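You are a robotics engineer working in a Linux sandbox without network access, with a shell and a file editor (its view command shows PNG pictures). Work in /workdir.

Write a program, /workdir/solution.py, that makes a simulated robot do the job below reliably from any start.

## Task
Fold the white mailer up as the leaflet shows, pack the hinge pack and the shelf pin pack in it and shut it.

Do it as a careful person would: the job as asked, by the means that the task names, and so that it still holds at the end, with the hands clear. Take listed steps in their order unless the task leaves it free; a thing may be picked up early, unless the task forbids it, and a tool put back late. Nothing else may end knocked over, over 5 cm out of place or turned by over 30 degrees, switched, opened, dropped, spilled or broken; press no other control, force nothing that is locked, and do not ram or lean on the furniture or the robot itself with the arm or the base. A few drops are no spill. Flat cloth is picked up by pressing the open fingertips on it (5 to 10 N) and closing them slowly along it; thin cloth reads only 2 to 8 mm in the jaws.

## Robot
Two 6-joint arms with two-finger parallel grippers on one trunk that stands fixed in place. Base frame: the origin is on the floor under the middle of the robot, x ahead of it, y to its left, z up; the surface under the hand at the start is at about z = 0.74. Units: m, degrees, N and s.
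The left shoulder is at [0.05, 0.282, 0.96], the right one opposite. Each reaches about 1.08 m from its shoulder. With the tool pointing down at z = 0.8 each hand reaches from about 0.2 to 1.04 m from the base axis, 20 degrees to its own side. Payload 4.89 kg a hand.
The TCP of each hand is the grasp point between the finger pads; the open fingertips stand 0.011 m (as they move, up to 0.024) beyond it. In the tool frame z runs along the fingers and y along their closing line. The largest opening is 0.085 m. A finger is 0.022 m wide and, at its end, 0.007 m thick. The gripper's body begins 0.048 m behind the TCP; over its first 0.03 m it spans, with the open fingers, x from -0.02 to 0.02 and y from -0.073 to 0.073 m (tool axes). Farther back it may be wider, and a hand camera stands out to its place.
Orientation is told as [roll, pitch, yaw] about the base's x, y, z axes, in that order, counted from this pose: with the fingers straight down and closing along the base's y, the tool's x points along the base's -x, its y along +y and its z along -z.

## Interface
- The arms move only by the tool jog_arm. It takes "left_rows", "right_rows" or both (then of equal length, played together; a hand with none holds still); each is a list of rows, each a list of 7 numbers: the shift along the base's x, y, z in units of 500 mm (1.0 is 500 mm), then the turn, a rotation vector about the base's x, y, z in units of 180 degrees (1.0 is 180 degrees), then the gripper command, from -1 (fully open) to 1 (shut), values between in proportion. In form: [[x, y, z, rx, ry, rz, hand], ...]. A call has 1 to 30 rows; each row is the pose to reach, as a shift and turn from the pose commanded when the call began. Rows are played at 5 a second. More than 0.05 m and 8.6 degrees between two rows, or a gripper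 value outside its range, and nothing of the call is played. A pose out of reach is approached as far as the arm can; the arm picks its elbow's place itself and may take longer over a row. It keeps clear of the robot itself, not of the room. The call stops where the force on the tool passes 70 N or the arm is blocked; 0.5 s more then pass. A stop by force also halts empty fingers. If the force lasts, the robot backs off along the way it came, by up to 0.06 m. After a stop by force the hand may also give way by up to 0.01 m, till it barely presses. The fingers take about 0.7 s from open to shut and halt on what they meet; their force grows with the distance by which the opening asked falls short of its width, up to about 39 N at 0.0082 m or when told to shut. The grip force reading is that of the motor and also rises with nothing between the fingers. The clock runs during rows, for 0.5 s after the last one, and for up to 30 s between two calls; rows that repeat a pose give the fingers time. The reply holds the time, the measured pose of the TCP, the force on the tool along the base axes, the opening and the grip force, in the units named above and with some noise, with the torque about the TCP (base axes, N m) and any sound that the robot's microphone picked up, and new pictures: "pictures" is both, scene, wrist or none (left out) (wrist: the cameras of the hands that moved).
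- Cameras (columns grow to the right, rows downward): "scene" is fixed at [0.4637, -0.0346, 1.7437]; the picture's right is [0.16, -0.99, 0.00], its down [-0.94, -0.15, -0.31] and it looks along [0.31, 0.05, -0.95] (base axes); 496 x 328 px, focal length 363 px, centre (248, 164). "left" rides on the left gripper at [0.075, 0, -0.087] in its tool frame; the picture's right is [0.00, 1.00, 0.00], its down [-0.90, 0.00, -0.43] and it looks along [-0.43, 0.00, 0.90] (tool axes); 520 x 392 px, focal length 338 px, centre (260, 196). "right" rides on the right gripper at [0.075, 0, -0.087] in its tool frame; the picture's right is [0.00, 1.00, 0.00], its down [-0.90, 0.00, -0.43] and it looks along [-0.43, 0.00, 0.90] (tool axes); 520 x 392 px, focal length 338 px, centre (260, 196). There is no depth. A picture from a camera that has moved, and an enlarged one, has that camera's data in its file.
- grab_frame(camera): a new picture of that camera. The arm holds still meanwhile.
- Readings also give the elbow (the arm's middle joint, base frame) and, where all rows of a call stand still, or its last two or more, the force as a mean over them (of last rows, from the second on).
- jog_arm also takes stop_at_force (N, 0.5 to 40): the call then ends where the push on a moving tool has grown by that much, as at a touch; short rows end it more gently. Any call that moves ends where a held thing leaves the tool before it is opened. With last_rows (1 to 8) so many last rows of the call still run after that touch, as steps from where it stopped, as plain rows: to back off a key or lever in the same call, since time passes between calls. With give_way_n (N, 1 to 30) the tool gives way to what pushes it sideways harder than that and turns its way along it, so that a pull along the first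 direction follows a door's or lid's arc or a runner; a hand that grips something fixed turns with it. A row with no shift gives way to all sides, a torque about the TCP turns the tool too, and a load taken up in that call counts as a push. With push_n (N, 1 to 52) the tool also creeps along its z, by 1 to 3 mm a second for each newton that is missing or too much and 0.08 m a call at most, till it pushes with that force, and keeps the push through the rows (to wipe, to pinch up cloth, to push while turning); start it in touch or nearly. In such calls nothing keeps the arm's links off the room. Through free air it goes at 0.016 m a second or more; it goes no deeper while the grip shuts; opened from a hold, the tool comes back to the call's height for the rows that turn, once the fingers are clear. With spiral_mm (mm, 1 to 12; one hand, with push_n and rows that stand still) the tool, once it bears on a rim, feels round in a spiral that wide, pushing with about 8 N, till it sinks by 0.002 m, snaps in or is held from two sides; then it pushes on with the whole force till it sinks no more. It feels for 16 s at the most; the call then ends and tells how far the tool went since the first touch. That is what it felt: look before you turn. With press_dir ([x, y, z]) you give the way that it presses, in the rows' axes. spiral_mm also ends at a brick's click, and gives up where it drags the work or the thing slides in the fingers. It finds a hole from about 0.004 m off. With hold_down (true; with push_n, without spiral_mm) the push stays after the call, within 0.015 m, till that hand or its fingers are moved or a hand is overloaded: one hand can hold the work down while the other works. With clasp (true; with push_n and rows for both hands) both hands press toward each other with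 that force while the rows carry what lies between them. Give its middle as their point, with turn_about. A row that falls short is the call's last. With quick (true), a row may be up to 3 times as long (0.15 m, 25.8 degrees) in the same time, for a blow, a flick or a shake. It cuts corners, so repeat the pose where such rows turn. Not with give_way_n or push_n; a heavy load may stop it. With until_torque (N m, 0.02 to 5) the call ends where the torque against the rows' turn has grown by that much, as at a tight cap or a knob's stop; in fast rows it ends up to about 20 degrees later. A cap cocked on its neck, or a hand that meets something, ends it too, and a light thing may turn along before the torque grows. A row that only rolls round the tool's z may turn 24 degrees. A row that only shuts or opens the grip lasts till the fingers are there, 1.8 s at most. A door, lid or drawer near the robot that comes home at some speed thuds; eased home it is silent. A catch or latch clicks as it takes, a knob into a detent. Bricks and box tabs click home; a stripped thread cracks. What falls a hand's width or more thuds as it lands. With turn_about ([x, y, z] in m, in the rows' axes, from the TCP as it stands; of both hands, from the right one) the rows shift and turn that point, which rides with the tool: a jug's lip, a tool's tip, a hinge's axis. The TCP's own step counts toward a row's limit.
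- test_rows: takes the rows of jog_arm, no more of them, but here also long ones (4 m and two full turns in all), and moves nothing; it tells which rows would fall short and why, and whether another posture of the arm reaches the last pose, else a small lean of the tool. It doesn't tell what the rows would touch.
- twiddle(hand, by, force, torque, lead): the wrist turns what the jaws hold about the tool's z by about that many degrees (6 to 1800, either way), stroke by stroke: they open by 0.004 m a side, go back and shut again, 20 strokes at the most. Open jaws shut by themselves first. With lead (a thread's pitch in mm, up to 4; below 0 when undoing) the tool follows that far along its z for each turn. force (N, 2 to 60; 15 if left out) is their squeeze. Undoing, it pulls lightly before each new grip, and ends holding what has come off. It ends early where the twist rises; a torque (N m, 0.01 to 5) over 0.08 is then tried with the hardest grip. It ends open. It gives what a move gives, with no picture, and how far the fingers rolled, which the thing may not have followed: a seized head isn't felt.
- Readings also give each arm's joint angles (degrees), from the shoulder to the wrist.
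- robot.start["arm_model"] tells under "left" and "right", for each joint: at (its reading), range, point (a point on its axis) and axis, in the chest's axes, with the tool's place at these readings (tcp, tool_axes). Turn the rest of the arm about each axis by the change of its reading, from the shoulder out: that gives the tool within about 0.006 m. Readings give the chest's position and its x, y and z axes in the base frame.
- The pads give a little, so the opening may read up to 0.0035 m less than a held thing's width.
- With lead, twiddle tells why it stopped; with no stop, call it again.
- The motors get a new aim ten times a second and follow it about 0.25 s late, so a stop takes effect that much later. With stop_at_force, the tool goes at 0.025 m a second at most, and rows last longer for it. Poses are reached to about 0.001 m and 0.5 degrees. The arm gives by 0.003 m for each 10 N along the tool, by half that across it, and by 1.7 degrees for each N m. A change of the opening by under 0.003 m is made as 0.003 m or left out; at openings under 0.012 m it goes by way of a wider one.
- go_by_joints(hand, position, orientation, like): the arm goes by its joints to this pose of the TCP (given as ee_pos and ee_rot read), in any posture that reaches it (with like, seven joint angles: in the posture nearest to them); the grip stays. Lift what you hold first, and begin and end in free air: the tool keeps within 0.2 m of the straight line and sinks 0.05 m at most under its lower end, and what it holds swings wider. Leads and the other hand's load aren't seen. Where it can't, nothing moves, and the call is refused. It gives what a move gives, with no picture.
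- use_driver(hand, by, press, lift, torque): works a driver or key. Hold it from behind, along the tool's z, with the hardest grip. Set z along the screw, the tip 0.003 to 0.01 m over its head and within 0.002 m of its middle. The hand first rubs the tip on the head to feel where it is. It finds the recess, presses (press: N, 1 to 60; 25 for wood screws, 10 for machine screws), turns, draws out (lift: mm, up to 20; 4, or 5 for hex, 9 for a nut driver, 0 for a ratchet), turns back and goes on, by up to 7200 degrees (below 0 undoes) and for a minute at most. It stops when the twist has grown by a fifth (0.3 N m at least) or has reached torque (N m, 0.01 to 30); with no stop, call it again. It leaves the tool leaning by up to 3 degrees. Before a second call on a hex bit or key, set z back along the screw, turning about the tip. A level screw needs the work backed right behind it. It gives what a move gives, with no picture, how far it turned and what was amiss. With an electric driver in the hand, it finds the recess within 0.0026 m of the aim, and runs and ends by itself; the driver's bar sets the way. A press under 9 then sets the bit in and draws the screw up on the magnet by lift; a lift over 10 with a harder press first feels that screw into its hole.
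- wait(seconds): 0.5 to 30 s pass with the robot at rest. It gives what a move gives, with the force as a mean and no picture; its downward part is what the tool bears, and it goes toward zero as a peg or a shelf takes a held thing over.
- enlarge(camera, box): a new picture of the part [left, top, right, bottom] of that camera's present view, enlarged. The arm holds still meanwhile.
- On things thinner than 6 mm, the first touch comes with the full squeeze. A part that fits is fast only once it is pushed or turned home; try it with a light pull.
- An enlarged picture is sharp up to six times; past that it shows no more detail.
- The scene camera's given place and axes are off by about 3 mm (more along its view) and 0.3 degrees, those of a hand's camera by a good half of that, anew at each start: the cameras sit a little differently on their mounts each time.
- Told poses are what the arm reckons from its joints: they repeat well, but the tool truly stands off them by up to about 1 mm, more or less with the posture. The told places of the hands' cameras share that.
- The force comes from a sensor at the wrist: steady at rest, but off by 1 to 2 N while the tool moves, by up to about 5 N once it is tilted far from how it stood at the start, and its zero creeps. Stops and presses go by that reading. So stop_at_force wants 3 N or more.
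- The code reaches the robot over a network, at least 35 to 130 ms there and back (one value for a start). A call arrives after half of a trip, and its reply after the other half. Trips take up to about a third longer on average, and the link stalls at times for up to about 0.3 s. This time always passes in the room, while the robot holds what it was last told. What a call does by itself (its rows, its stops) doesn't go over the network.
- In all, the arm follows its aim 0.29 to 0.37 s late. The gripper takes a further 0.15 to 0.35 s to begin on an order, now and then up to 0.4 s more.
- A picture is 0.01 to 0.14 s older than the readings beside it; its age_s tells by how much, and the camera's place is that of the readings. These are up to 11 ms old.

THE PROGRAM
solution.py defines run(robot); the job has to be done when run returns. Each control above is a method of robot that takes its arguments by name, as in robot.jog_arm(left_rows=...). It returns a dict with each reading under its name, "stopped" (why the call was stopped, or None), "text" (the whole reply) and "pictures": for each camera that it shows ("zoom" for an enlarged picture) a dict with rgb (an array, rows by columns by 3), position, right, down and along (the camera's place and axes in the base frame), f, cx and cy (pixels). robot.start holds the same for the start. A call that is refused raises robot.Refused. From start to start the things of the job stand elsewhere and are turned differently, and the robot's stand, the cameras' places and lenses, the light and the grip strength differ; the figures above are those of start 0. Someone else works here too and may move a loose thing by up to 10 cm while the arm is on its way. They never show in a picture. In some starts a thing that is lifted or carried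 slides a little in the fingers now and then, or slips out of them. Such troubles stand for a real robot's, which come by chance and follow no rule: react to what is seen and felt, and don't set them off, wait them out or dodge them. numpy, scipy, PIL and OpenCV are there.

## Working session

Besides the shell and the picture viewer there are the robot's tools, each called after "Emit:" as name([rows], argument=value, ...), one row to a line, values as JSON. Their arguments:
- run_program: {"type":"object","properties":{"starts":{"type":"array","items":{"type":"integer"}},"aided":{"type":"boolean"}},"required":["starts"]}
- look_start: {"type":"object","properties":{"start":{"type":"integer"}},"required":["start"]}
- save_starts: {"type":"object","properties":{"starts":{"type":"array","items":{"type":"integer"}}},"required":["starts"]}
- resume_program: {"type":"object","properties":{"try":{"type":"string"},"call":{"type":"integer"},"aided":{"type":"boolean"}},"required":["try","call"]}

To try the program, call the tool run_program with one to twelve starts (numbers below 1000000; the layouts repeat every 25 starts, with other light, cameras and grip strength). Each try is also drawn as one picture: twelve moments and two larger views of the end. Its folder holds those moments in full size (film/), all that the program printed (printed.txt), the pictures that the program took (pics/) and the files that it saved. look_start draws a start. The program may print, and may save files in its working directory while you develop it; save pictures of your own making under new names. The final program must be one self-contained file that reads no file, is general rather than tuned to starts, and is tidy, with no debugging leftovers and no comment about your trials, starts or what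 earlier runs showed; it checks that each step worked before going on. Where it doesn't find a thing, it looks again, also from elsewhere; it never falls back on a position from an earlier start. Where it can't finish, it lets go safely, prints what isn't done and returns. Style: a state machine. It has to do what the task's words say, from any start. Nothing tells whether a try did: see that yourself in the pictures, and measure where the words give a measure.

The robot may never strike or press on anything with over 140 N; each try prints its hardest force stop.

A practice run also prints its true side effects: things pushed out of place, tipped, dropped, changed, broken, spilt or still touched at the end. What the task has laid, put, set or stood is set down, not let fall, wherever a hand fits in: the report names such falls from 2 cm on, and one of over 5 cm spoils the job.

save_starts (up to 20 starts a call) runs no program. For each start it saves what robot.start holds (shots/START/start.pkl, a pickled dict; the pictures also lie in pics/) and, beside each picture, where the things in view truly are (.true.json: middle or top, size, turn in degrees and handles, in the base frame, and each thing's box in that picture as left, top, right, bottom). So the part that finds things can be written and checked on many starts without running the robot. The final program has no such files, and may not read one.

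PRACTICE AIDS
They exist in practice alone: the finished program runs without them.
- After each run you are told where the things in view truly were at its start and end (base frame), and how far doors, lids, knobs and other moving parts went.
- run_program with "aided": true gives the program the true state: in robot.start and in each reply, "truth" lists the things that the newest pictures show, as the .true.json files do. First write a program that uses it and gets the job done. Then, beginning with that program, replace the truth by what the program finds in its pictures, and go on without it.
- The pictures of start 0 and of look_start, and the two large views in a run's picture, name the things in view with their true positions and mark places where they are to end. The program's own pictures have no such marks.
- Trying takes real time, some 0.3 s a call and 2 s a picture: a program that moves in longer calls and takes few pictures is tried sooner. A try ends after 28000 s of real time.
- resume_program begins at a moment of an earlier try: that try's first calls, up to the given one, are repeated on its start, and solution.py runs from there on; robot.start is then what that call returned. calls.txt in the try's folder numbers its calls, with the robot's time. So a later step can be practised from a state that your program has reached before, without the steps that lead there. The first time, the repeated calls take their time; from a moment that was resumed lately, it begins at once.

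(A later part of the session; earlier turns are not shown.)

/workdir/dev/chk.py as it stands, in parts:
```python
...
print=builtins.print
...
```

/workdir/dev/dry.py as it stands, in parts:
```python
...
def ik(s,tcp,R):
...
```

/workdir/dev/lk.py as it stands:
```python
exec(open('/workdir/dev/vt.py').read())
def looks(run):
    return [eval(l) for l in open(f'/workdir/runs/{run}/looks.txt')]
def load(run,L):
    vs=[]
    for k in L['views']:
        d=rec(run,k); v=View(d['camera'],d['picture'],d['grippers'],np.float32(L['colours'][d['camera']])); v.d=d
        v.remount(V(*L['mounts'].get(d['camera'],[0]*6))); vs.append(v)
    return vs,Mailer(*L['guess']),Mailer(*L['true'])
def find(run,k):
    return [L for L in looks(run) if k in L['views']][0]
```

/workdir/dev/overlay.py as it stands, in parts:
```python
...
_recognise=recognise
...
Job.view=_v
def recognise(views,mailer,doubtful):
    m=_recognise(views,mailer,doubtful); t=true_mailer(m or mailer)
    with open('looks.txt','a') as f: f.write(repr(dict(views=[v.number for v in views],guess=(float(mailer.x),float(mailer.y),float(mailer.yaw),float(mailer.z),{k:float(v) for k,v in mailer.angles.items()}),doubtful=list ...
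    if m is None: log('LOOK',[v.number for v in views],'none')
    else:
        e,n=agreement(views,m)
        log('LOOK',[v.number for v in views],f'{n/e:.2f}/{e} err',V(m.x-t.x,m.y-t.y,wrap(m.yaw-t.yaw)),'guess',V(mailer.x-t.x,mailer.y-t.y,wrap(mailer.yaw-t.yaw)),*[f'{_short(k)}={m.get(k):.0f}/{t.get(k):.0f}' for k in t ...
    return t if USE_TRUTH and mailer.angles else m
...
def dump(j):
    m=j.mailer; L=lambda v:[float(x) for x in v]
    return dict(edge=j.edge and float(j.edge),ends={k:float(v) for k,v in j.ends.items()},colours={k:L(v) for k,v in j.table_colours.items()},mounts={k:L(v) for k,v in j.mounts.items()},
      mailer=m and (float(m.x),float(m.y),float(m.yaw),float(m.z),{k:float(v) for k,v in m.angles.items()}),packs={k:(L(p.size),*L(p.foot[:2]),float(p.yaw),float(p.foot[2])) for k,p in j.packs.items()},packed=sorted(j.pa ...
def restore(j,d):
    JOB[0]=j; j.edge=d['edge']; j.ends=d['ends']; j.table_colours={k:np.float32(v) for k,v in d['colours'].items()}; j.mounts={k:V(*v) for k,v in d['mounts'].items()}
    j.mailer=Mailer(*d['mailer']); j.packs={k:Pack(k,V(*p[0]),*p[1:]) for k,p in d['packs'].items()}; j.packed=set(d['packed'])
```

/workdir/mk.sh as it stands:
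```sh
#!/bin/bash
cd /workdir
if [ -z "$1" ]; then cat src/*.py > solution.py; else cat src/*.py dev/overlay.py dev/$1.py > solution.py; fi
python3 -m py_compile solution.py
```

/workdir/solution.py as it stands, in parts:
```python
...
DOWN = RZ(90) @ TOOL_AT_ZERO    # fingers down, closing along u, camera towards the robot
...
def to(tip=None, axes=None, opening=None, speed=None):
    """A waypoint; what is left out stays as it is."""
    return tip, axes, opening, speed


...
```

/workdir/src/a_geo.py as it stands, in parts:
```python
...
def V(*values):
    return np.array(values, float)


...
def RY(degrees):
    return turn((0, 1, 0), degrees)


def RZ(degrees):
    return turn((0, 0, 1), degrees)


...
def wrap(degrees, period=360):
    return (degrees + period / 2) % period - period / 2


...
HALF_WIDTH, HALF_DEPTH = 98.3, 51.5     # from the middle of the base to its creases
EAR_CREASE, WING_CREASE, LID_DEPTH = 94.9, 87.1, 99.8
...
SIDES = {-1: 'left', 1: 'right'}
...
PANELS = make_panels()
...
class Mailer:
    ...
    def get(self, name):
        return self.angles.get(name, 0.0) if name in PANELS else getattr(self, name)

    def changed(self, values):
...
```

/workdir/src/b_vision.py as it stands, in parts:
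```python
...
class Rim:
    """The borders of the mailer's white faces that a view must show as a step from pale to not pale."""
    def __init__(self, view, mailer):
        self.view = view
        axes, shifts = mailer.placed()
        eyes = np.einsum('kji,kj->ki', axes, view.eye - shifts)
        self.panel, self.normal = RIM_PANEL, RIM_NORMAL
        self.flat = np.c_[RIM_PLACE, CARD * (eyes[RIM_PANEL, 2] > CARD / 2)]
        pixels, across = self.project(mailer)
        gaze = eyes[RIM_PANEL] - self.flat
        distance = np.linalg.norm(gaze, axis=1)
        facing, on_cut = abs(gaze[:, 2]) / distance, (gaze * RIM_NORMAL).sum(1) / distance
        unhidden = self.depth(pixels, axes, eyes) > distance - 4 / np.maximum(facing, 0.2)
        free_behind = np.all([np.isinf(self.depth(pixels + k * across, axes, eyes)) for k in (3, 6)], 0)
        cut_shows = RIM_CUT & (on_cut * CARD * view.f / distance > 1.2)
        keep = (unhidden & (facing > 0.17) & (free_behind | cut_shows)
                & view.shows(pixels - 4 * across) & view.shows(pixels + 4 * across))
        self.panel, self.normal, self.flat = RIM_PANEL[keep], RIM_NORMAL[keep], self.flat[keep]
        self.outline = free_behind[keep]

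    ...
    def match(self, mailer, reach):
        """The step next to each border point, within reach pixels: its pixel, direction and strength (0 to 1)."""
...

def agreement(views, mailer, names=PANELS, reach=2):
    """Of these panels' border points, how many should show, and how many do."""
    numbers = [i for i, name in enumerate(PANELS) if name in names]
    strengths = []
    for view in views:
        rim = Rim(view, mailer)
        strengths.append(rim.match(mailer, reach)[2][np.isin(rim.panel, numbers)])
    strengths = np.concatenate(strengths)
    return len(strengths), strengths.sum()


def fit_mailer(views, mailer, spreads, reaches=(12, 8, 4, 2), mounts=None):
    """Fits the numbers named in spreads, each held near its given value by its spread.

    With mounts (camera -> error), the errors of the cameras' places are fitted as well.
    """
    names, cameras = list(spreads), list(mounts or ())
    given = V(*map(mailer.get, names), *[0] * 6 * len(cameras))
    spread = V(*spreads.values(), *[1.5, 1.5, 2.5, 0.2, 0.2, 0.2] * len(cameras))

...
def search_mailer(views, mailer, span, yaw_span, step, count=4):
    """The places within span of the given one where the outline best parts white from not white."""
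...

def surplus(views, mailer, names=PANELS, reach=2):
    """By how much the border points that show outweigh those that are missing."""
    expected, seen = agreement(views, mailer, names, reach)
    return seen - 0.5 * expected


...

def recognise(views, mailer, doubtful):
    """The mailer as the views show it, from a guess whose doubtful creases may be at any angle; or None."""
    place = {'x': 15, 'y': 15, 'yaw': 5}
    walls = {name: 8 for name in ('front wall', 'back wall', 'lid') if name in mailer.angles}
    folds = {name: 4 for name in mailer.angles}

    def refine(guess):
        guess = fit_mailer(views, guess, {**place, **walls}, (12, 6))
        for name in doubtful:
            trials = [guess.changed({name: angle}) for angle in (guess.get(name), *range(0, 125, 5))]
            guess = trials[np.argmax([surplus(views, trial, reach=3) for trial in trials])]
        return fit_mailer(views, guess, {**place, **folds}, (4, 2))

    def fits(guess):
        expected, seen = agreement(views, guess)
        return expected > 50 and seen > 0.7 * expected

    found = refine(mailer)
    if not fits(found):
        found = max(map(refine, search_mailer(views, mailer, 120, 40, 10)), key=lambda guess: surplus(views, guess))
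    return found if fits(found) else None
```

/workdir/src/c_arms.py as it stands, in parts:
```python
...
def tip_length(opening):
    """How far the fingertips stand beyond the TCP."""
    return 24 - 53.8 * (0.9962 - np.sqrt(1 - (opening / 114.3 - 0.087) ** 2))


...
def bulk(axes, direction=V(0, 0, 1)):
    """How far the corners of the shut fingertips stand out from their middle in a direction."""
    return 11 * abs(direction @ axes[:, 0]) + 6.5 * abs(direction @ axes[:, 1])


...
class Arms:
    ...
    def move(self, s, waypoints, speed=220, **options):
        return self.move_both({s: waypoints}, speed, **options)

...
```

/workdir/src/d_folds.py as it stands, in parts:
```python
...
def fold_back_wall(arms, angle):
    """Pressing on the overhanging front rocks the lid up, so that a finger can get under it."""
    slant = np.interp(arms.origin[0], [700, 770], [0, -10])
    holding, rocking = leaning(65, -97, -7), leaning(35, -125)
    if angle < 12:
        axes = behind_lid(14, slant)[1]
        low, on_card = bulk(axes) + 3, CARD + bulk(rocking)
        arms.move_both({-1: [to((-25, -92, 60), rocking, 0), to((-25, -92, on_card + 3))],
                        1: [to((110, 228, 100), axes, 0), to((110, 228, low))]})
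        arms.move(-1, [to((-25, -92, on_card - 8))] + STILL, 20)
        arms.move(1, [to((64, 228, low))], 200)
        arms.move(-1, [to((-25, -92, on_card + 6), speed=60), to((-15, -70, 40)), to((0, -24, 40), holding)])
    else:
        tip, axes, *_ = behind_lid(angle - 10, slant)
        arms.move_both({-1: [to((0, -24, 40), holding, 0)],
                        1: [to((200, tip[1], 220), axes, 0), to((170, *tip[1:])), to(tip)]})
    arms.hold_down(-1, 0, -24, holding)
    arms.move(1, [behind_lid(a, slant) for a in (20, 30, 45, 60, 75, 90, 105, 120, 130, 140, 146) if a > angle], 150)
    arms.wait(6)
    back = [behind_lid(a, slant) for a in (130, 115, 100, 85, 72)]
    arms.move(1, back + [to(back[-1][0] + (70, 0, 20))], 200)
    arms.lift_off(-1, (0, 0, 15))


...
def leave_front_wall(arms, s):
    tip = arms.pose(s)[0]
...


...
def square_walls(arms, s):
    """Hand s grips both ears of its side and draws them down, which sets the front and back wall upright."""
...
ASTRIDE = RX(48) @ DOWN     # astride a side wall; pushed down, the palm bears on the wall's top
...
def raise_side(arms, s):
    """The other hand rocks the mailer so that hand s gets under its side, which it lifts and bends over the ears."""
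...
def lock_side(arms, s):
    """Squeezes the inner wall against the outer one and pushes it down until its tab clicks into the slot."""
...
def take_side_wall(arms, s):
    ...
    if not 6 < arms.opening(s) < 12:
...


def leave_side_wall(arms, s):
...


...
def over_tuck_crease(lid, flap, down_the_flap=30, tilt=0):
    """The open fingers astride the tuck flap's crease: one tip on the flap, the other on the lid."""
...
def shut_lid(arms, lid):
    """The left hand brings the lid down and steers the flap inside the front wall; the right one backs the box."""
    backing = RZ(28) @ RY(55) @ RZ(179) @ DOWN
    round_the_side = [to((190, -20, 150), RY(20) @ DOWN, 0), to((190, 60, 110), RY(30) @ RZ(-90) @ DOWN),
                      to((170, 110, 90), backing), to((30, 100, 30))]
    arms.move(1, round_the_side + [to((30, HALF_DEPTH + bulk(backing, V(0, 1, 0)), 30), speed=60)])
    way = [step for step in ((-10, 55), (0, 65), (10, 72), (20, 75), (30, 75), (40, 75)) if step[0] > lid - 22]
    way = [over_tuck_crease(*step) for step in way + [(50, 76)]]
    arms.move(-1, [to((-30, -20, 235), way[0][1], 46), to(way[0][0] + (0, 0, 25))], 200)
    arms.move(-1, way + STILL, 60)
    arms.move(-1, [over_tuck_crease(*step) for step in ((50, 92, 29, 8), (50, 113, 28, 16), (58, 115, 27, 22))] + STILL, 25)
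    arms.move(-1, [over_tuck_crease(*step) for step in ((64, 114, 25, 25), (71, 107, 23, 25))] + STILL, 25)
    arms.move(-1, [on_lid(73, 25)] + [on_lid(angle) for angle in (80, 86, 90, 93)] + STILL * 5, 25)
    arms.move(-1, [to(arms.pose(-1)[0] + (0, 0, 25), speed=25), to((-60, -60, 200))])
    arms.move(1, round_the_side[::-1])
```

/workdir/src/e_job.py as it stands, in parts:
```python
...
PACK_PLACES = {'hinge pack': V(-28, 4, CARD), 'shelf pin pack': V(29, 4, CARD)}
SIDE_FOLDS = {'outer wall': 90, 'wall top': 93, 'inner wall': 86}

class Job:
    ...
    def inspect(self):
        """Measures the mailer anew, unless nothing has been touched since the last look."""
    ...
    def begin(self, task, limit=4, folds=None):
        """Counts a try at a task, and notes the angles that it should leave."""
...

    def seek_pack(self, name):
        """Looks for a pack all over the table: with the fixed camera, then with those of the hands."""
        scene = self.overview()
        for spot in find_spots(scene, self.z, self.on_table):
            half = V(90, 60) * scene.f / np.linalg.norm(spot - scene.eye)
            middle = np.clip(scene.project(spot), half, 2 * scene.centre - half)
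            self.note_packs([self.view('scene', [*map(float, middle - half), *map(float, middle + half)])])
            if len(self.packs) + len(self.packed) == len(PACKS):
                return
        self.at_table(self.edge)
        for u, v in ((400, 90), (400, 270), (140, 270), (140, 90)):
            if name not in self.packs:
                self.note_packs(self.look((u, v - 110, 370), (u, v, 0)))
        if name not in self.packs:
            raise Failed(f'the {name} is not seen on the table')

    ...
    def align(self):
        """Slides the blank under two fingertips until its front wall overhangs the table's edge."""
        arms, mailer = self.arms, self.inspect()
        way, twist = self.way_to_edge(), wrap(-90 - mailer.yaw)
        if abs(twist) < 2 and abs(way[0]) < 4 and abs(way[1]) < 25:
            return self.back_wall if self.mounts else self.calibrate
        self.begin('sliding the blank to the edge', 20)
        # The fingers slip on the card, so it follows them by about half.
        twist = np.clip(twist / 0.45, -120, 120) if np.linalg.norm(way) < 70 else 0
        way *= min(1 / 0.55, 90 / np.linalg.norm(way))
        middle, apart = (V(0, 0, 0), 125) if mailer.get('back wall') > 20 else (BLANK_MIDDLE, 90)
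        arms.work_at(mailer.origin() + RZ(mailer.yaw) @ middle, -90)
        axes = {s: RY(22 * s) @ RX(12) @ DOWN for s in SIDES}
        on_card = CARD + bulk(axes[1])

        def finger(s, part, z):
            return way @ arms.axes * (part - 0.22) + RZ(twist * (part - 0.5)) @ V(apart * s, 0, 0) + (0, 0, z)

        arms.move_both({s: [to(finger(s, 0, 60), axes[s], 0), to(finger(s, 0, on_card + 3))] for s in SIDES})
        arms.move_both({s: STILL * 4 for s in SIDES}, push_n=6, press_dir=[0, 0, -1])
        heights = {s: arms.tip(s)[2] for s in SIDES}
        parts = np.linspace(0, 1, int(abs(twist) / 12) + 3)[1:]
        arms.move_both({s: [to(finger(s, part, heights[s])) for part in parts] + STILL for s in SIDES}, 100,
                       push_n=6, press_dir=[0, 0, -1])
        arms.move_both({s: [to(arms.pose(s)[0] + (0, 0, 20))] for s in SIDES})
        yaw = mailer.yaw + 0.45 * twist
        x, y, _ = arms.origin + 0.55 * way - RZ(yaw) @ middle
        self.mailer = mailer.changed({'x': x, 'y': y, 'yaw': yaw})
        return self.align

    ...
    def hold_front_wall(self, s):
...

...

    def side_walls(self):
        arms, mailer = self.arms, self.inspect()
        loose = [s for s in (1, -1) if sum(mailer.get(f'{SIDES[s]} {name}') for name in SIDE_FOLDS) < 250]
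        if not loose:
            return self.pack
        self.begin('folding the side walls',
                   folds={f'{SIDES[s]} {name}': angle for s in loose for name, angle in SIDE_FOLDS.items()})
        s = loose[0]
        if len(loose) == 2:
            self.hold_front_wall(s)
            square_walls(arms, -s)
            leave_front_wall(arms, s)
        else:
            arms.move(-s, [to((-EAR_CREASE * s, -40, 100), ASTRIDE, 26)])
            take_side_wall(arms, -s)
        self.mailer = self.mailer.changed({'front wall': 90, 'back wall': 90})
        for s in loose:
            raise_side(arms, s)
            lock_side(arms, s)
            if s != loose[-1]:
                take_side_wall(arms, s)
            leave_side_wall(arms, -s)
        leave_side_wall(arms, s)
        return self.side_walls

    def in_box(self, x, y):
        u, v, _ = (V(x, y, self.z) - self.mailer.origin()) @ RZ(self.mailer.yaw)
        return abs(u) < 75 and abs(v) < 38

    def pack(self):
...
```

```bash
cd /workdir && cat > /tmp/b.py <<'EOF'
import importlib.util
G={}; exec(open('/workdir/dev/chk.py').read(),G)
__name__='x'; exec(open('/workdir/dev/dry.py').read())
box={'front wall':90,'back wall':90,'tuck flap':60}
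for s in ('left','right'):
    box.update({f'{s} front ear':90,f'{s} back ear':90,f'{s} outer wall':90,f'{s} wall top':90,f'{s} inner wall':90,f'{s} lid wing':95})
def D(s,e,x,y=0):
    F=RZ(-90); R=F@e[1]; return ik(s,V(x,y,740)+F@V(*e[0])-R[:,2]*tip_length(e[2]),R)[0]
for az in (28,20,15,10):
  for tilt in (55,62):
    for u in (30,45):
        b=RZ(az)@RY(tilt)@RZ(179)@DOWN; v=HALF_DEPTH+bulk(b,V(0,1,0))
        e=(V(u,v,30),b,0)
        print(az,tilt,u,f'v={v:.0f} D={D(1,e,775):.0f} D2={D(1,(V(u,v+14,30),b,0),775):.0f} D3={D(1,(V(140,v+14,70),b,0),775):.0f}',G['show'](G['clear'](e,dict(box,lid=-10),skip=('back wall',),lim=25)))
for tilt in (0,8,12,16):
    for st in ((-10,55),(0,65),(10,72),(20,75)):
        e=over_tuck_crease(*st,30,tilt)[:3]
        print(tilt,st,e[0],f'{e[2]:.0f}',f'{D(-1,e,775,-15):.0f}',G['show'](G['clear'](e,{**box,'lid':st[0],'tuck flap':st[1]},lim=10)))
EOF
python3 /tmp/b.py
```

```text
28 55 30 v=63 D=806 D2=820 D3=811 bw:pad+=22 base:pad+=22
28 55 45 v=63 D=804 D2=818 D3=811 bw:pad+=22 base:pad+=22
28 62 30 v=63 D=818 D2=832 D3=825 rbe:link+=13 table:link+=15 rlw:link+=16 bw:link+=17 lid:link+=19 base:pad+=22
28 62 45 v=63 D=816 D2=830 D3=825 rbe:link+=15 table:link+=15 rlw:link+=19 bw:link+=20 lid:link+=21 base:pad+=22
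20 55 30 v=63 D=770 D2=784 D3=775 bw:pad+=22 base:pad+=22
20 55 45 v=63 D=768 D2=781 D3=775 bw:pad+=22 base:pad+=22
20 62 30 v=63 D=778 D2=792 D3=787 rbe:link+=13 table:link+=15 bw:link+=18 rlw:link+=20 lid:link+=20 base:pad+=22
20 62 45 v=63 D=776 D2=790 D3=787 rbe:link+=14 table:link+=15 bw:link+=21 base:pad+=22 rlw:link+=24 lid:link+=25
15 55 30 v=63 D=747 D2=761 D3=752 bw:pad+=22 base:pad+=22
15 55 45 v=63 D=745 D2=759 D3=752 bw:pad+=22 base:pad+=22
15 62 30 v=63 D=752 D2=766 D3=761 rbe:link+=13 table:link+=15 bw:link+=18 base:pad+=22 lid:link+=23 rlw:link+=24 row:link+=24
15 62 45 v=63 D=751 D2=765 D3=761 rbe:link+=13 table:link+=15 bw:link+=21 base:pad+=22 row:link+=24
10 55 30 v=63 D=726 D2=740 D3=729 bw:pad+=22 base:pad+=22
10 55 45 v=63 D=723 D2=737 D3=729 bw:pad+=22 base:pad+=22
10 62 30 v=63 D=728 D2=742 D3=735 rbe:link+=13 table:link+=15 row:link+=19 bw:link+=19 base:pad+=22
10 62 45 v=63 D=726 D2=740 D3=735 rbe:link+=13 table:link+=15 row:link+=19 bw:pad+=21 rwt:link+=22 base:pad+=22 riw:link+=23
0 (-10, 55) [  0.  62. 181.] 27 813 
0 (0, 65) [  0.  39. 171.] 28 791 
0 (10, 72) [  0.  20. 159.] 30 771 
0 (20, 75) [  0.   3. 147.] 32 754 
8 (-10, 55) [  0.  62. 184.] 28 779 
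8 (0, 65) [  0.  39. 174.] 28 757 
8 (10, 72) [  0.  19. 162.] 29 737 
8 (20, 75) [  0.   2. 149.] 31 720 
12 (-10, 55) [  0.  63. 185.] 29 763 
12 (0, 65) [  0.  39. 175.] 29 741 
12 (10, 72) [  0.  19. 163.] 29 721 
12 (20, 75) [  0.   2. 151.] 30 704 
16 (-10, 55) [  0.  63. 187.] 30 747 
16 (0, 65) [  0.  39. 177.] 29 725 
16 (10, 72) [  0.  19. 165.] 29 705 
16 (20, 75) [  0.   2. 152.] 30 688 
```

```bash
cd /workdir && grep -n "'" dev/model.py | head -20 | cut -c1-150; sed -i "s/^def D(s/sh=lambda d:{(''.join(x[0] for x in k.split()) if k!='lid' else k):v for k,v in d.items()}\ndef D(s/; s/dict(box,lid=-10),skip=('back wall',)/sh(dict(box,lid=-10)),skip=('bw','base')/; s/{\*\*box,'lid':st\[0\],'tuck flap':st\[1\]}/sh({**box,'lid':st[0],'tuck flap':st[1]})/; s/for tilt in (55,62)/for tilt in (55,)/" /tmp/b.py; python3 /tmp/b.py
```

```text
4:    P={'base':(None,None,None,mirror([(98.3,-51.5),(98.3,51.5)])),
5:       'fw':('base',(0,-51.5),(0,-1),mirror([(5.5,-95.2),(9.5,-99.1),(11,-104.6),(96,-104.6),(96,-51.5)])+[(0,-93.6)]),
6:       'bw':('base',(0,51.5),(0,1),mirror([(96,51.5),(96,105.0)])),
7:       'lid':('bw',(0,104.3),(0,1),mirror([(88.1,104.3),(88.1,205.1)])),
8:       'tf':('lid',(0,204.1),(0,1),mirror([(82.8,204.1),(82.8,230),(81.1,238.4),(76.4,245.6),(69.2,250.3),(60.8,252)]))}
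10:    for n,s in (('l',-1),('r',1)):
12:        P[n+'fe']=('fw',(s*94.9,0),(s,0),f([(u,-v) for u,v in ear]))
13:        P[n+'be']=('bw',(s*94.9,0),(s,0),f(ear))
14:        P[n+'ow']=('base',(s*98.3,0),(s,0),f([(98.3,-53.2),(152.6,-53.2),(152.6,53.2),(98.3,53.2)]))
15:        P[n+'wt']=(n+'ow',(s*151.3,0),(s,0),f([(151.3,-49.2),(158.1,-48.9),(158.1,48.9),(151.3,49.2)]))
16:        P[n+'iw']=(n+'wt',(s*158.1,0),(s,0),f([(158.1,-48.9),(209.7,-45.9),(209.7,-10),(212.7,-8),(212.7,8),(209.7,10),(209.7,45.9),(158.1,48.9)]))
17:        P[n+'lw']=('lid',(s*87.1,0),(s,0),f([(87.1,107.7),(96,109),(103,112.5),(110,118),(117,127),(124,137),(131.3,150),(131.3,182.7),(87.1,197.7)
22:    T={'base':(np.eye(3),np.zeros(3))}
28 55 30 v=63 D=806 D2=820 D3=811 lid:link-=2 bw:link-=8 rlw:palm=10 tf:link-=19 rbe:link+=20 row:link+=20 riw:link+=21 rwt:link+=22
28 55 45 v=63 D=804 D2=818 D3=811 lid:link-=2 rlw:link-=5 bw:link-=8 row:link+=13 rbe:link+=13 riw:link-=14 rwt:link+=15 tf:link-=19
20 55 30 v=63 D=770 D2=784 D3=775 lid:link-=0 rlw:palm=2 bw:link-=3 row:link+=12 rbe:link+=13 riw:link+=14 rwt:link+=15 tf:link-=18
20 55 45 v=63 D=768 D2=781 D3=775 lid:link-=0 rlw:link-=0 bw:link-=3 row:link+=7 rbe:link+=8 riw:link+=9 rwt:link+=10 tf:link-=19
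15 55 30 v=63 D=747 D2=761 D3=752 lid:link-=0 rlw:palm=0 bw:link+=0 row:link+=7 rbe:link+=8 riw:link+=10 rwt:link+=10 tf:link-=18
15 55 45 v=63 D=745 D2=759 D3=752 lid:link-=0 rlw:link-=0 bw:link+=0 row:link+=3 rbe:link+=4 riw:link+=6 rwt:link+=6 tf:link-=19
10 55 30 v=63 D=726 D2=740 D3=729 lid:link+=0 rlw:link+=0 bw:link+=0 row:link+=2 rbe:link+=3 riw:link+=5 rwt:link+=5 tf:link-=18
10 55 45 v=63 D=723 D2=737 D3=729 lid:link-=0 row:link+=0 rlw:link-=0 bw:link+=0 rbe:link+=0 riw:link+=3 rwt:link+=3 tf:link-=19
0 (-10, 55) [  0.  62. 181.] 27 813 tf:pad-=0
0 (0, 65) [  0.  39. 171.] 28 791 tf:pad-=0
0 (10, 72) [  0.  20. 159.] 30 771 tf:pad-=0 lid:pad+=5
0 (20, 75) [  0.   3. 147.] 32 754 lid:pad+=0 tf:pad-=0
8 (-10, 55) [  0.  62. 184.] 28 779 tf:pad-=0
8 (0, 65) [  0.  39. 174.] 28 757 tf:pad-=0
8 (10, 72) [  0.  19. 162.] 29 737 tf:pad-=0
8 (20, 75) [  0.   2. 149.] 31 720 tf:pad-=0 lid:pad+=2
12 (-10, 55) [  0.  63. 185.] 29 763 tf:pad-=0
12 (0, 65) [  0.  39. 175.] 29 741 tf:pad-=0
12 (10, 72) [  0.  19. 163.] 29 721 tf:pad-=0
12 (20, 75) [  0.   2. 151.] 30 704 tf:pad-=0 lid:pad+=5
16 (-10, 55) [  0.  63. 187.] 30 747 tf:pad-=0
16 (0, 65) [  0.  39. 177.] 29 725 tf:pad-=0
16 (10, 72) [  0.  19. 165.] 29 705 tf:pad-=0
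16 (20, 75) [  0.   2. 152.] 30 688 tf:pad-=0 lid:pad+=7
```

```bash
cd /workdir && python3 - <<'EOF'
p='/workdir/src/d_folds.py'; t=open(p).read()
t=t.replace("1: [to((110, 228, 100), axes, 0), to((110, 228, low))]})","1: [to((150, 60, 170), axes, 0), to((110, 228, 80)), to((110, 228, low))]})")
t=t.replace("backing = RZ(28) @","backing = RZ(23) @")
t=t.replace("to((170, 110, 90), backing), to((30, 100, 30))]","to((160, 86, 80), backing), to((30, 80, 30))]")
t=t.replace('''    way = [step for step in ((-10, 55), (0, 65), (10, 72), (20, 75), (30, 75), (40, 75)) if step[0] > lid - 22]
    way = [over_tuck_crease(*step) for step in way + [(50, 76)]]
''','''    way = [step for step in ((-10, 55), (0, 65), (10, 72), (20, 75), (30, 75), (40, 75)) if step[0] > lid - 22]
    way = [over_tuck_crease(*step, tilt=np.interp(step[0], [-10, 20], [10, 0])) for step in way + [(50, 76)]]
''')
open(p,'w').write(t)

p='/workdir/src/b_vision.py'; t=open(p).read()
t=t.replace("> distance - 4 / np.maximum(facing, 0.2)","> distance - 1")
old=t[t.index("def recognise"):]
new='''def recognise(views, mailer, doubtful, fixed):
    """The mailer as the views show it, or None. Doubtful creases may be at any angle; fixed ones are as given."""
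    place = {'x': 15, 'y': 15, 'yaw': 5}
    folds = {name: 4 for name in mailer.angles if name not in fixed}

    def refine(guess):
        guess = fit_mailer(views, guess, place, (12, 6))
        for name in doubtful:
            trials = [guess.changed({name: angle}) for angle in (guess.get(name), *range(0, 111, 5))]
            scores = V(*[surplus(views, trial, 3) for trial in trials])
            scores[0] += 4
            guess = trials[np.argmax(scores)]
        return fit_mailer(views, guess, {**place, **folds}, (6, 3, 2))

    def share(guess):
        expected, seen = agreement(views, guess)
        return seen / max(expected, 70)

    found = [refine(mailer)]
    if share(found[0]) < 0.9:
        found += map(refine, search_mailer(views, mailer, 40, 12, 8, 2))
    if max(map(share, found)) < 0.75:
        found += map(refine, search_mailer(views, mailer, 120, 40, 10))
    best = max(found, key=lambda guess: surplus(views, guess))
    return best if share(best) > 0.7 else None
'''
t=t.replace(old,new)
t=t.replace('''def surplus(views, mailer, names=PANELS, reach=2):
    """By how much the border points that show outweigh those that are missing."""
    expected, seen = agreement(views, mailer, names, reach)
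    return seen - 0.5 * expected''','''def surplus(views, mailer, reach=2):
    """By how much the border points that show outweigh those that are missing."""
    expected, seen = agreement(views, mailer, reach)
    return seen - 0.6 * expected''')
old=t[t.index("def agreement"):t.index("def fit_mailer")]
new='''def agreement(views, mailer, reach=2):
    """How many border points should show, and how many do."""
    strengths = np.concatenate([Rim(view, mailer).match(mailer, reach)[2] for view in views])
    return len(strengths), strengths.sum()


'''
t=t.replace(old,new)
open(p,'w').write(t)
EOF
python3 dev/dry.py
cat > /tmp/c.py <<'EOF'
exec(open('/workdir/dev/lk.py').read())
import sys
sh=lambda n:''.join(x[0] for x in n.split()) if n!='lid' else 'lid'
for run in sys.argv[1:]:
  print(run)
  for L in looks(run):
    vs,g,t=load(run,L)
    if not g.angles: continue
    fixed=L.get('fixed',set()); d=L['doubtful']
    if 'fixed' not in L and 'left wall top' in g.angles:
        fixed={n:90 for n in PANELS if 'wall' in n or 'ear' in n}; g=g.changed(fixed); d=[n for n in d if 'top' not in n and 'inner' not in n]
    t0=time.time(); m=recognise(vs,g,d,fixed)
    if m is None: print(L['views'],'none'); continue
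    e,n=agreement(vs,m)
    print(L['views'],f'{time.time()-t0:.1f}s {n/e:.2f}/{e}',V(m.x-t.x,m.y-t.y,wrap(m.yaw-t.yaw)),*[f'{sh(k)}={m.get(k):.0f}/{t.get(k):.0f}' for k in t.angles if k in d or abs(m.get(k)-t.get(k))>3 and k not in fixed])
EOF
python3 /tmp/c.py 042_start30 042_start32 042_start37
```

```text
edge 700 0
  fold_back_wall:19 right D=799 Dmin=625 sing=32 j7=93 at [110. 228.  13.]
  fold_back_wall:22 right D=807 Dmin=803 sing=33 j7=98 at [ 64. 228.  13.]
  fold_back_wall:29 right D=801 Dmin=587 sing=33 j7=101 at [ 64. 224.  39.]
  fold_back_wall:26 right D=794 Dmin=670 sing=34 j7=97 at [200. 215. 220.]
  shut_lid:231 right D=800 Dmin=623 sing=39 j7=150 at [30. 80. 30.]
  shut_lid:240 right D=800 Dmin=623 sing=39 j7=149 at [30. 80. 30.]
edge 700 25
  fold_back_wall:19 right D=803 Dmin=627 sing=32 j7=96 at [110. 228.  13.]
  fold_back_wall:22 right D=813 Dmin=807 sing=33 j7=101 at [ 64. 228.  13.]
  fold_back_wall:29 right D=806 Dmin=596 sing=34 j7=103 at [ 64. 224.  39.]
  raise_hands:40 right D=794 Dmin=661 sing=48 j7=90 at [134. 121. 240.]
  fold_back_wall:26 right D=799 Dmin=677 sing=34 j7=100 at [ 64. 215.  68.]
  fold_back_wall:29 right D=794 Dmin=596 sing=38 j7=103 at [ 64. 204.  88.]
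  shut_lid:231 right D=805 Dmin=628 sing=39 j7=152 at [30. 80. 30.]
  shut_lid:240 right D=805 Dmin=628 sing=39 j7=152 at [30. 80. 30.]
edge 700 -25
  fold_back_wall:19 right D=796 Dmin=625 sing=32 j7=90 at [110. 228.  13.]
  fold_back_wall:22 right D=802 Dmin=799 sing=33 j7=95 at [ 64. 228.  13.]
  fold_back_wall:29 right D=796 Dmin=579 sing=33 j7=98 at [ 64. 224.  39.]
  fold_back_wall:26 right D=796 Dmin=663 sing=34 j7=94 at [200. 215. 220.]
  shut_lid:231 right D=798 Dmin=619 sing=40 j7=147 at [160.  86.  80.]
  shut_lid:240 right D=798 Dmin=619 sing=40 j7=147 at [160.  86.  80.]
edge 500 0
  fold_front_wall:50 left D=317 Dmin=232 sing=73 j7=29 at [ -86. -137.  252.]
  fold_front_wall:52 left D=315 Dmin=243 sing=73 j7=30 at [-26. -90. -26.]
042_start30
[24, 25] 0.6s 0.98/430 [ 0.4  0.  -0.1] bw=79/79
[26, 27] 0.2s 0.98/442 [ 0.6 -0.2  0.3]
[28, 29] 1.6s 0.82/702 [ 1.9 -0.1  0.1] fw=95/79
[30, 31] 0.9s 0.95/414 [0.4 0.3 0.1] rbe=90/88 rfe=93/93
[32, 33] 0.9s 0.94/444 [ 0.5  0.6 -0.1] lbe=92/91 lfe=92/92
[34, 35] 2.6s 0.89/528 [ 0.9 -0.2  0.1] row=90/90 low=90/90
[38, 39] 0.2s 0.91/538 [ 0.  -0.2  0. ]
[42, 43] 0.6s 0.89/527 [ 0.1 -0.3  0. ]
[44, 45] 0.6s 0.91/533 [-0.6  0.2 -0.3] rlw=95/96
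[46, 47] 0.6s 0.92/546 [-0.1  0.5 -0.3] llw=96/96
[48, 49] 0.6s 0.92/639 [-0.5  0.3 -0.5] tf=59/59
[50, 51] 2.7s 0.85/487 [-0.6  1.5  0.1] lid=88/91 tf=88/88
042_start32
[20, 21] 0.5s 0.98/423 [-1.  -0.7 -0.1] bw=79/79
[22, 23] 1.6s 0.84/710 [ 0.9 -0.3  0.4] fw=95/78
[24, 25] 0.9s 0.96/419 [-0.7 -1.  -0.1] rbe=91/89 rfe=92/91
[26, 27] 0.9s 0.95/444 [-1.  -0.8  0.1] fw=82/79 lbe=91/89 lfe=93/92
[28, 29] 0.9s 0.90/499 [ 0.1 -0.5  0.4] row=90/90 low=90/90
[32, 33] 0.2s 0.91/512 [ 0.5 -0.4  0.4]
[36, 37] 0.2s 0.92/511 [ 0.4 -0.6  0.4]
[38, 39] 0.6s 0.91/497 [-1.3 -0.2 -0.2] rlw=96/95
[40, 41] 0.6s 0.92/506 [-0.9 -0.1 -0.7] llw=97/97
[42, 43] 0.6s 0.95/594 [-1.8 -0.7 -0.4] tf=63/60
[44, 45] 2.7s 0.88/473 [-1.4 -1.9  0.1] lid=88/91 tf=88/88
042_start37
[30, 31] 0.6s 1.00/409 [ 0.6 -1.6 -0.3] bw=1/0 lid=-1/26
[32, 33] 0.6s 0.97/204 [ 0.5 -1.   0.3] bw=95/78 lid=26/1
[34, 35] 1.7s 0.84/699 [ 0.6 -0.8  0.2] fw=100/78
[36, 37] 0.9s 0.98/418 [ 0.1 -0.8 -0.1] rbe=91/90 rfe=93/92
[38, 39] 0.9s 0.95/454 [ 0.2 -1.7 -0.3] lbe=92/90 lfe=90/93
[40, 41] 0.9s 0.95/521 [ 0.1 -1.  -0. ] row=90/90 low=90/90
[44, 45] 0.2s 0.95/494 [-0.  -0.9 -0. ]
[48, 49] 0.2s 0.92/501 [ 0.2 -0.6 -0. ]
[50, 51] 0.6s 0.94/503 [ 0.8 -1.4 -0. ] rlw=94/94
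[52, 53] 0.6s 0.95/514 [ 0.1 -1.  -0.4] llw=97/96
[54, 55] 0.6s 0.97/608 [ 0.7 -1.4 -0.4] tf=61/58
```

```bash
cd /workdir && python3 - <<'EOF'
p='/workdir/src/e_job.py'; t=open(p).read()
t=t.replace("abs(way[1]) < 25:","abs(way[1]) < 15:")
old=t[t.index("    def side_walls"):t.index("    def in_box")]
new='''    def side_walls(self):
        arms, mailer = self.arms, self.inspect()
        loose = [s for s in (1, -1) if f'{SIDES[s]} inner wall' not in self.fixed
                 or mailer.get(f'{SIDES[s]} outer wall') < 80]
        if not loose:
            self.fix(name for name in PANELS if name.endswith(('wall', 'ear')))
            return self.pack
        self.begin('folding the side walls', folds={f'{SIDES[s]} {name}': 90 for s in loose for name in SIDE_FOLDS})
        self.fixed -= set(self.doubtful)
        s = loose[0]
        if len(loose) == 2:
            self.hold_front_wall(s)
            square_walls(arms, -s)
            leave_front_wall(arms, s)
        else:
            arms.move(-s, [to((-EAR_CREASE * s, -40, 100), ASTRIDE, 26)])
            take_side_wall(arms, -s)
        for s in loose:
            raise_side(arms, s)
            lock_side(arms, s)
            self.fix([f'{SIDES[s]} wall top', f'{SIDES[s]} inner wall'])
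            self.mailer = self.mailer.changed({'front wall': 90, 'back wall': 90})
            if s != loose[-1]:
                take_side_wall(arms, s)
            leave_side_wall(arms, -s)
        leave_side_wall(arms, s)
        return self.side_walls

'''
t=t.replace(old,new)
t=t.replace("SIDE_FOLDS = {'outer wall': 90, 'wall top': 93, 'inner wall': 86}","SIDE_FOLDS = ('outer wall', 'wall top', 'inner wall')")
t=t.replace('''    def seek_pack(self''','''    def fix(self, creases):
        """Notes that these creases are locked at a right angle."""
        self.fixed.update(creases)
        self.mailer = self.mailer.changed(dict.fromkeys(self.fixed, 90))
        self.doubtful = [name for name in self.doubtful if name not in self.fixed]

    def seek_pack(self''')
open(p,'w').write(t)
p='/workdir/dev/overlay.py'; t=open(p).read()
t=t.replace("def recognise(views,mailer,doubtful):\n    m=_recognise(views,mailer,doubtful);","def recognise(views,mailer,doubtful,fixed):\n    m=_recognise(views,mailer,doubtful,fixed);")
t=t.replace("doubtful=list(doubtful),","doubtful=list(doubtful),fixed=sorted(fixed),")
t=t.replace("packed=sorted(j.packed))","packed=sorted(j.packed),fixed=sorted(j.fixed))")
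t=t.replace("j.packed=set(d['packed'])","j.packed=set(d['packed']); j.fixed=set(d['fixed'])")
open(p,'w').write(t)
EOF
cat dev/vis.py; ./mk.sh vis; python3 - <<'EOF'
import json,glob
for k in range(25):
    f=glob.glob(f'/workdir/shots/{k}/**/*scene*.true.json',recursive=True)
    d=json.load(open(f[0])); T=d if isinstance(d,list) else d.get('things',d)
    o=[]
    for t in T:
        if t['name'] in('white mailer','hinge pack','shelf pin pack'): o.append(f"{t['name'][:5]} {t['centre'][0]:.2f},{t['centre'][1]:.2f} y{t['yaw']:.0f}")
    print(k,*sorted(o),sep=' | ')
EOF
```

```text
0 | hinge 0.84,0.32 y48 | shelf 0.73,-0.28 y-173 | white 0.79,0.02 y-127
1 | hinge 0.78,0.28 y-5 | shelf 0.90,-0.24 y44 | white 0.67,0.01 y-76
2 | hinge 0.93,0.31 y-57 | shelf 0.67,-0.31 y5 | white 0.77,-0.09 y-150
3 | hinge 0.63,0.28 y-171 | shelf 0.73,-0.24 y-144 | white 0.78,0.10 y-136
4 | hinge 0.77,0.38 y3 | shelf 0.97,-0.13 y83 | white 0.73,-0.01 y148
5 | hinge 0.73,0.21 y-102 | shelf 0.93,-0.34 y149 | white 0.69,-0.06 y-121
6 | hinge 0.68,0.37 y-108 | shelf 0.80,-0.16 y-2 | white 0.80,0.16 y-156
7 | hinge 0.77,0.34 y156 | shelf 0.86,-0.04 y48 | white 0.59,0.13 y-89
8 | hinge 0.88,0.12 y-54 | shelf 0.76,-0.37 y83 | white 0.73,-0.09 y-68
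9 | hinge 0.83,0.52 y-104 | shelf 0.99,-0.08 y-33 | white 0.77,0.04 y79
10 | hinge 0.79,0.17 y74 | shelf 0.90,-0.32 y-169 | white 0.72,0.00 y155
11 | hinge 0.69,0.18 y-161 | shelf 0.79,-0.35 y-9 | white 0.73,-0.09 y118
12 | hinge 0.83,0.22 y30 | shelf 0.88,-0.34 y-64 | white 0.89,-0.05 y96
13 | hinge 0.85,0.26 y135 | shelf 0.96,-0.19 y160 | white 0.74,0.03 y-81
14 | hinge 0.86,0.27 y118 | shelf 0.83,-0.31 y62 | white 0.87,0.06 y116
15 | hinge 0.90,0.26 y141 | shelf 0.91,-0.26 y106 | white 0.75,0.05 y-68
16 | hinge 0.84,0.13 y-156 | shelf 0.87,-0.46 y-18 | white 0.73,-0.06 y-160
17 | hinge 0.81,0.34 y94 | shelf 0.94,-0.17 y-116 | white 0.80,0.05 y-101
18 | hinge 0.73,0.23 y97 | shelf 0.80,-0.25 y54 | white 0.70,-0.04 y-103
19 | hinge 0.93,0.25 y-49 | shelf 0.97,-0.45 y142 | white 0.87,-0.14 y87
20 | hinge 0.66,0.26 y173 | shelf 0.75,-0.29 y-93 | white 0.76,0.03 y-66
21 | hinge 0.75,0.27 y-119 | shelf 0.66,-0.26 y22 | white 0.74,0.05 y134
22 | hinge 0.87,0.19 y-83 | shelf 0.82,-0.28 y-94 | white 0.69,0.06 y-125
23 | hinge 0.68,0.38 y6 | shelf 0.77,-0.10 y-104 | white 0.78,0.10 y30
24 | hinge 0.68,0.29 y98 | shelf 0.64,-0.32 y135 | white 0.68,0.05 y164
```

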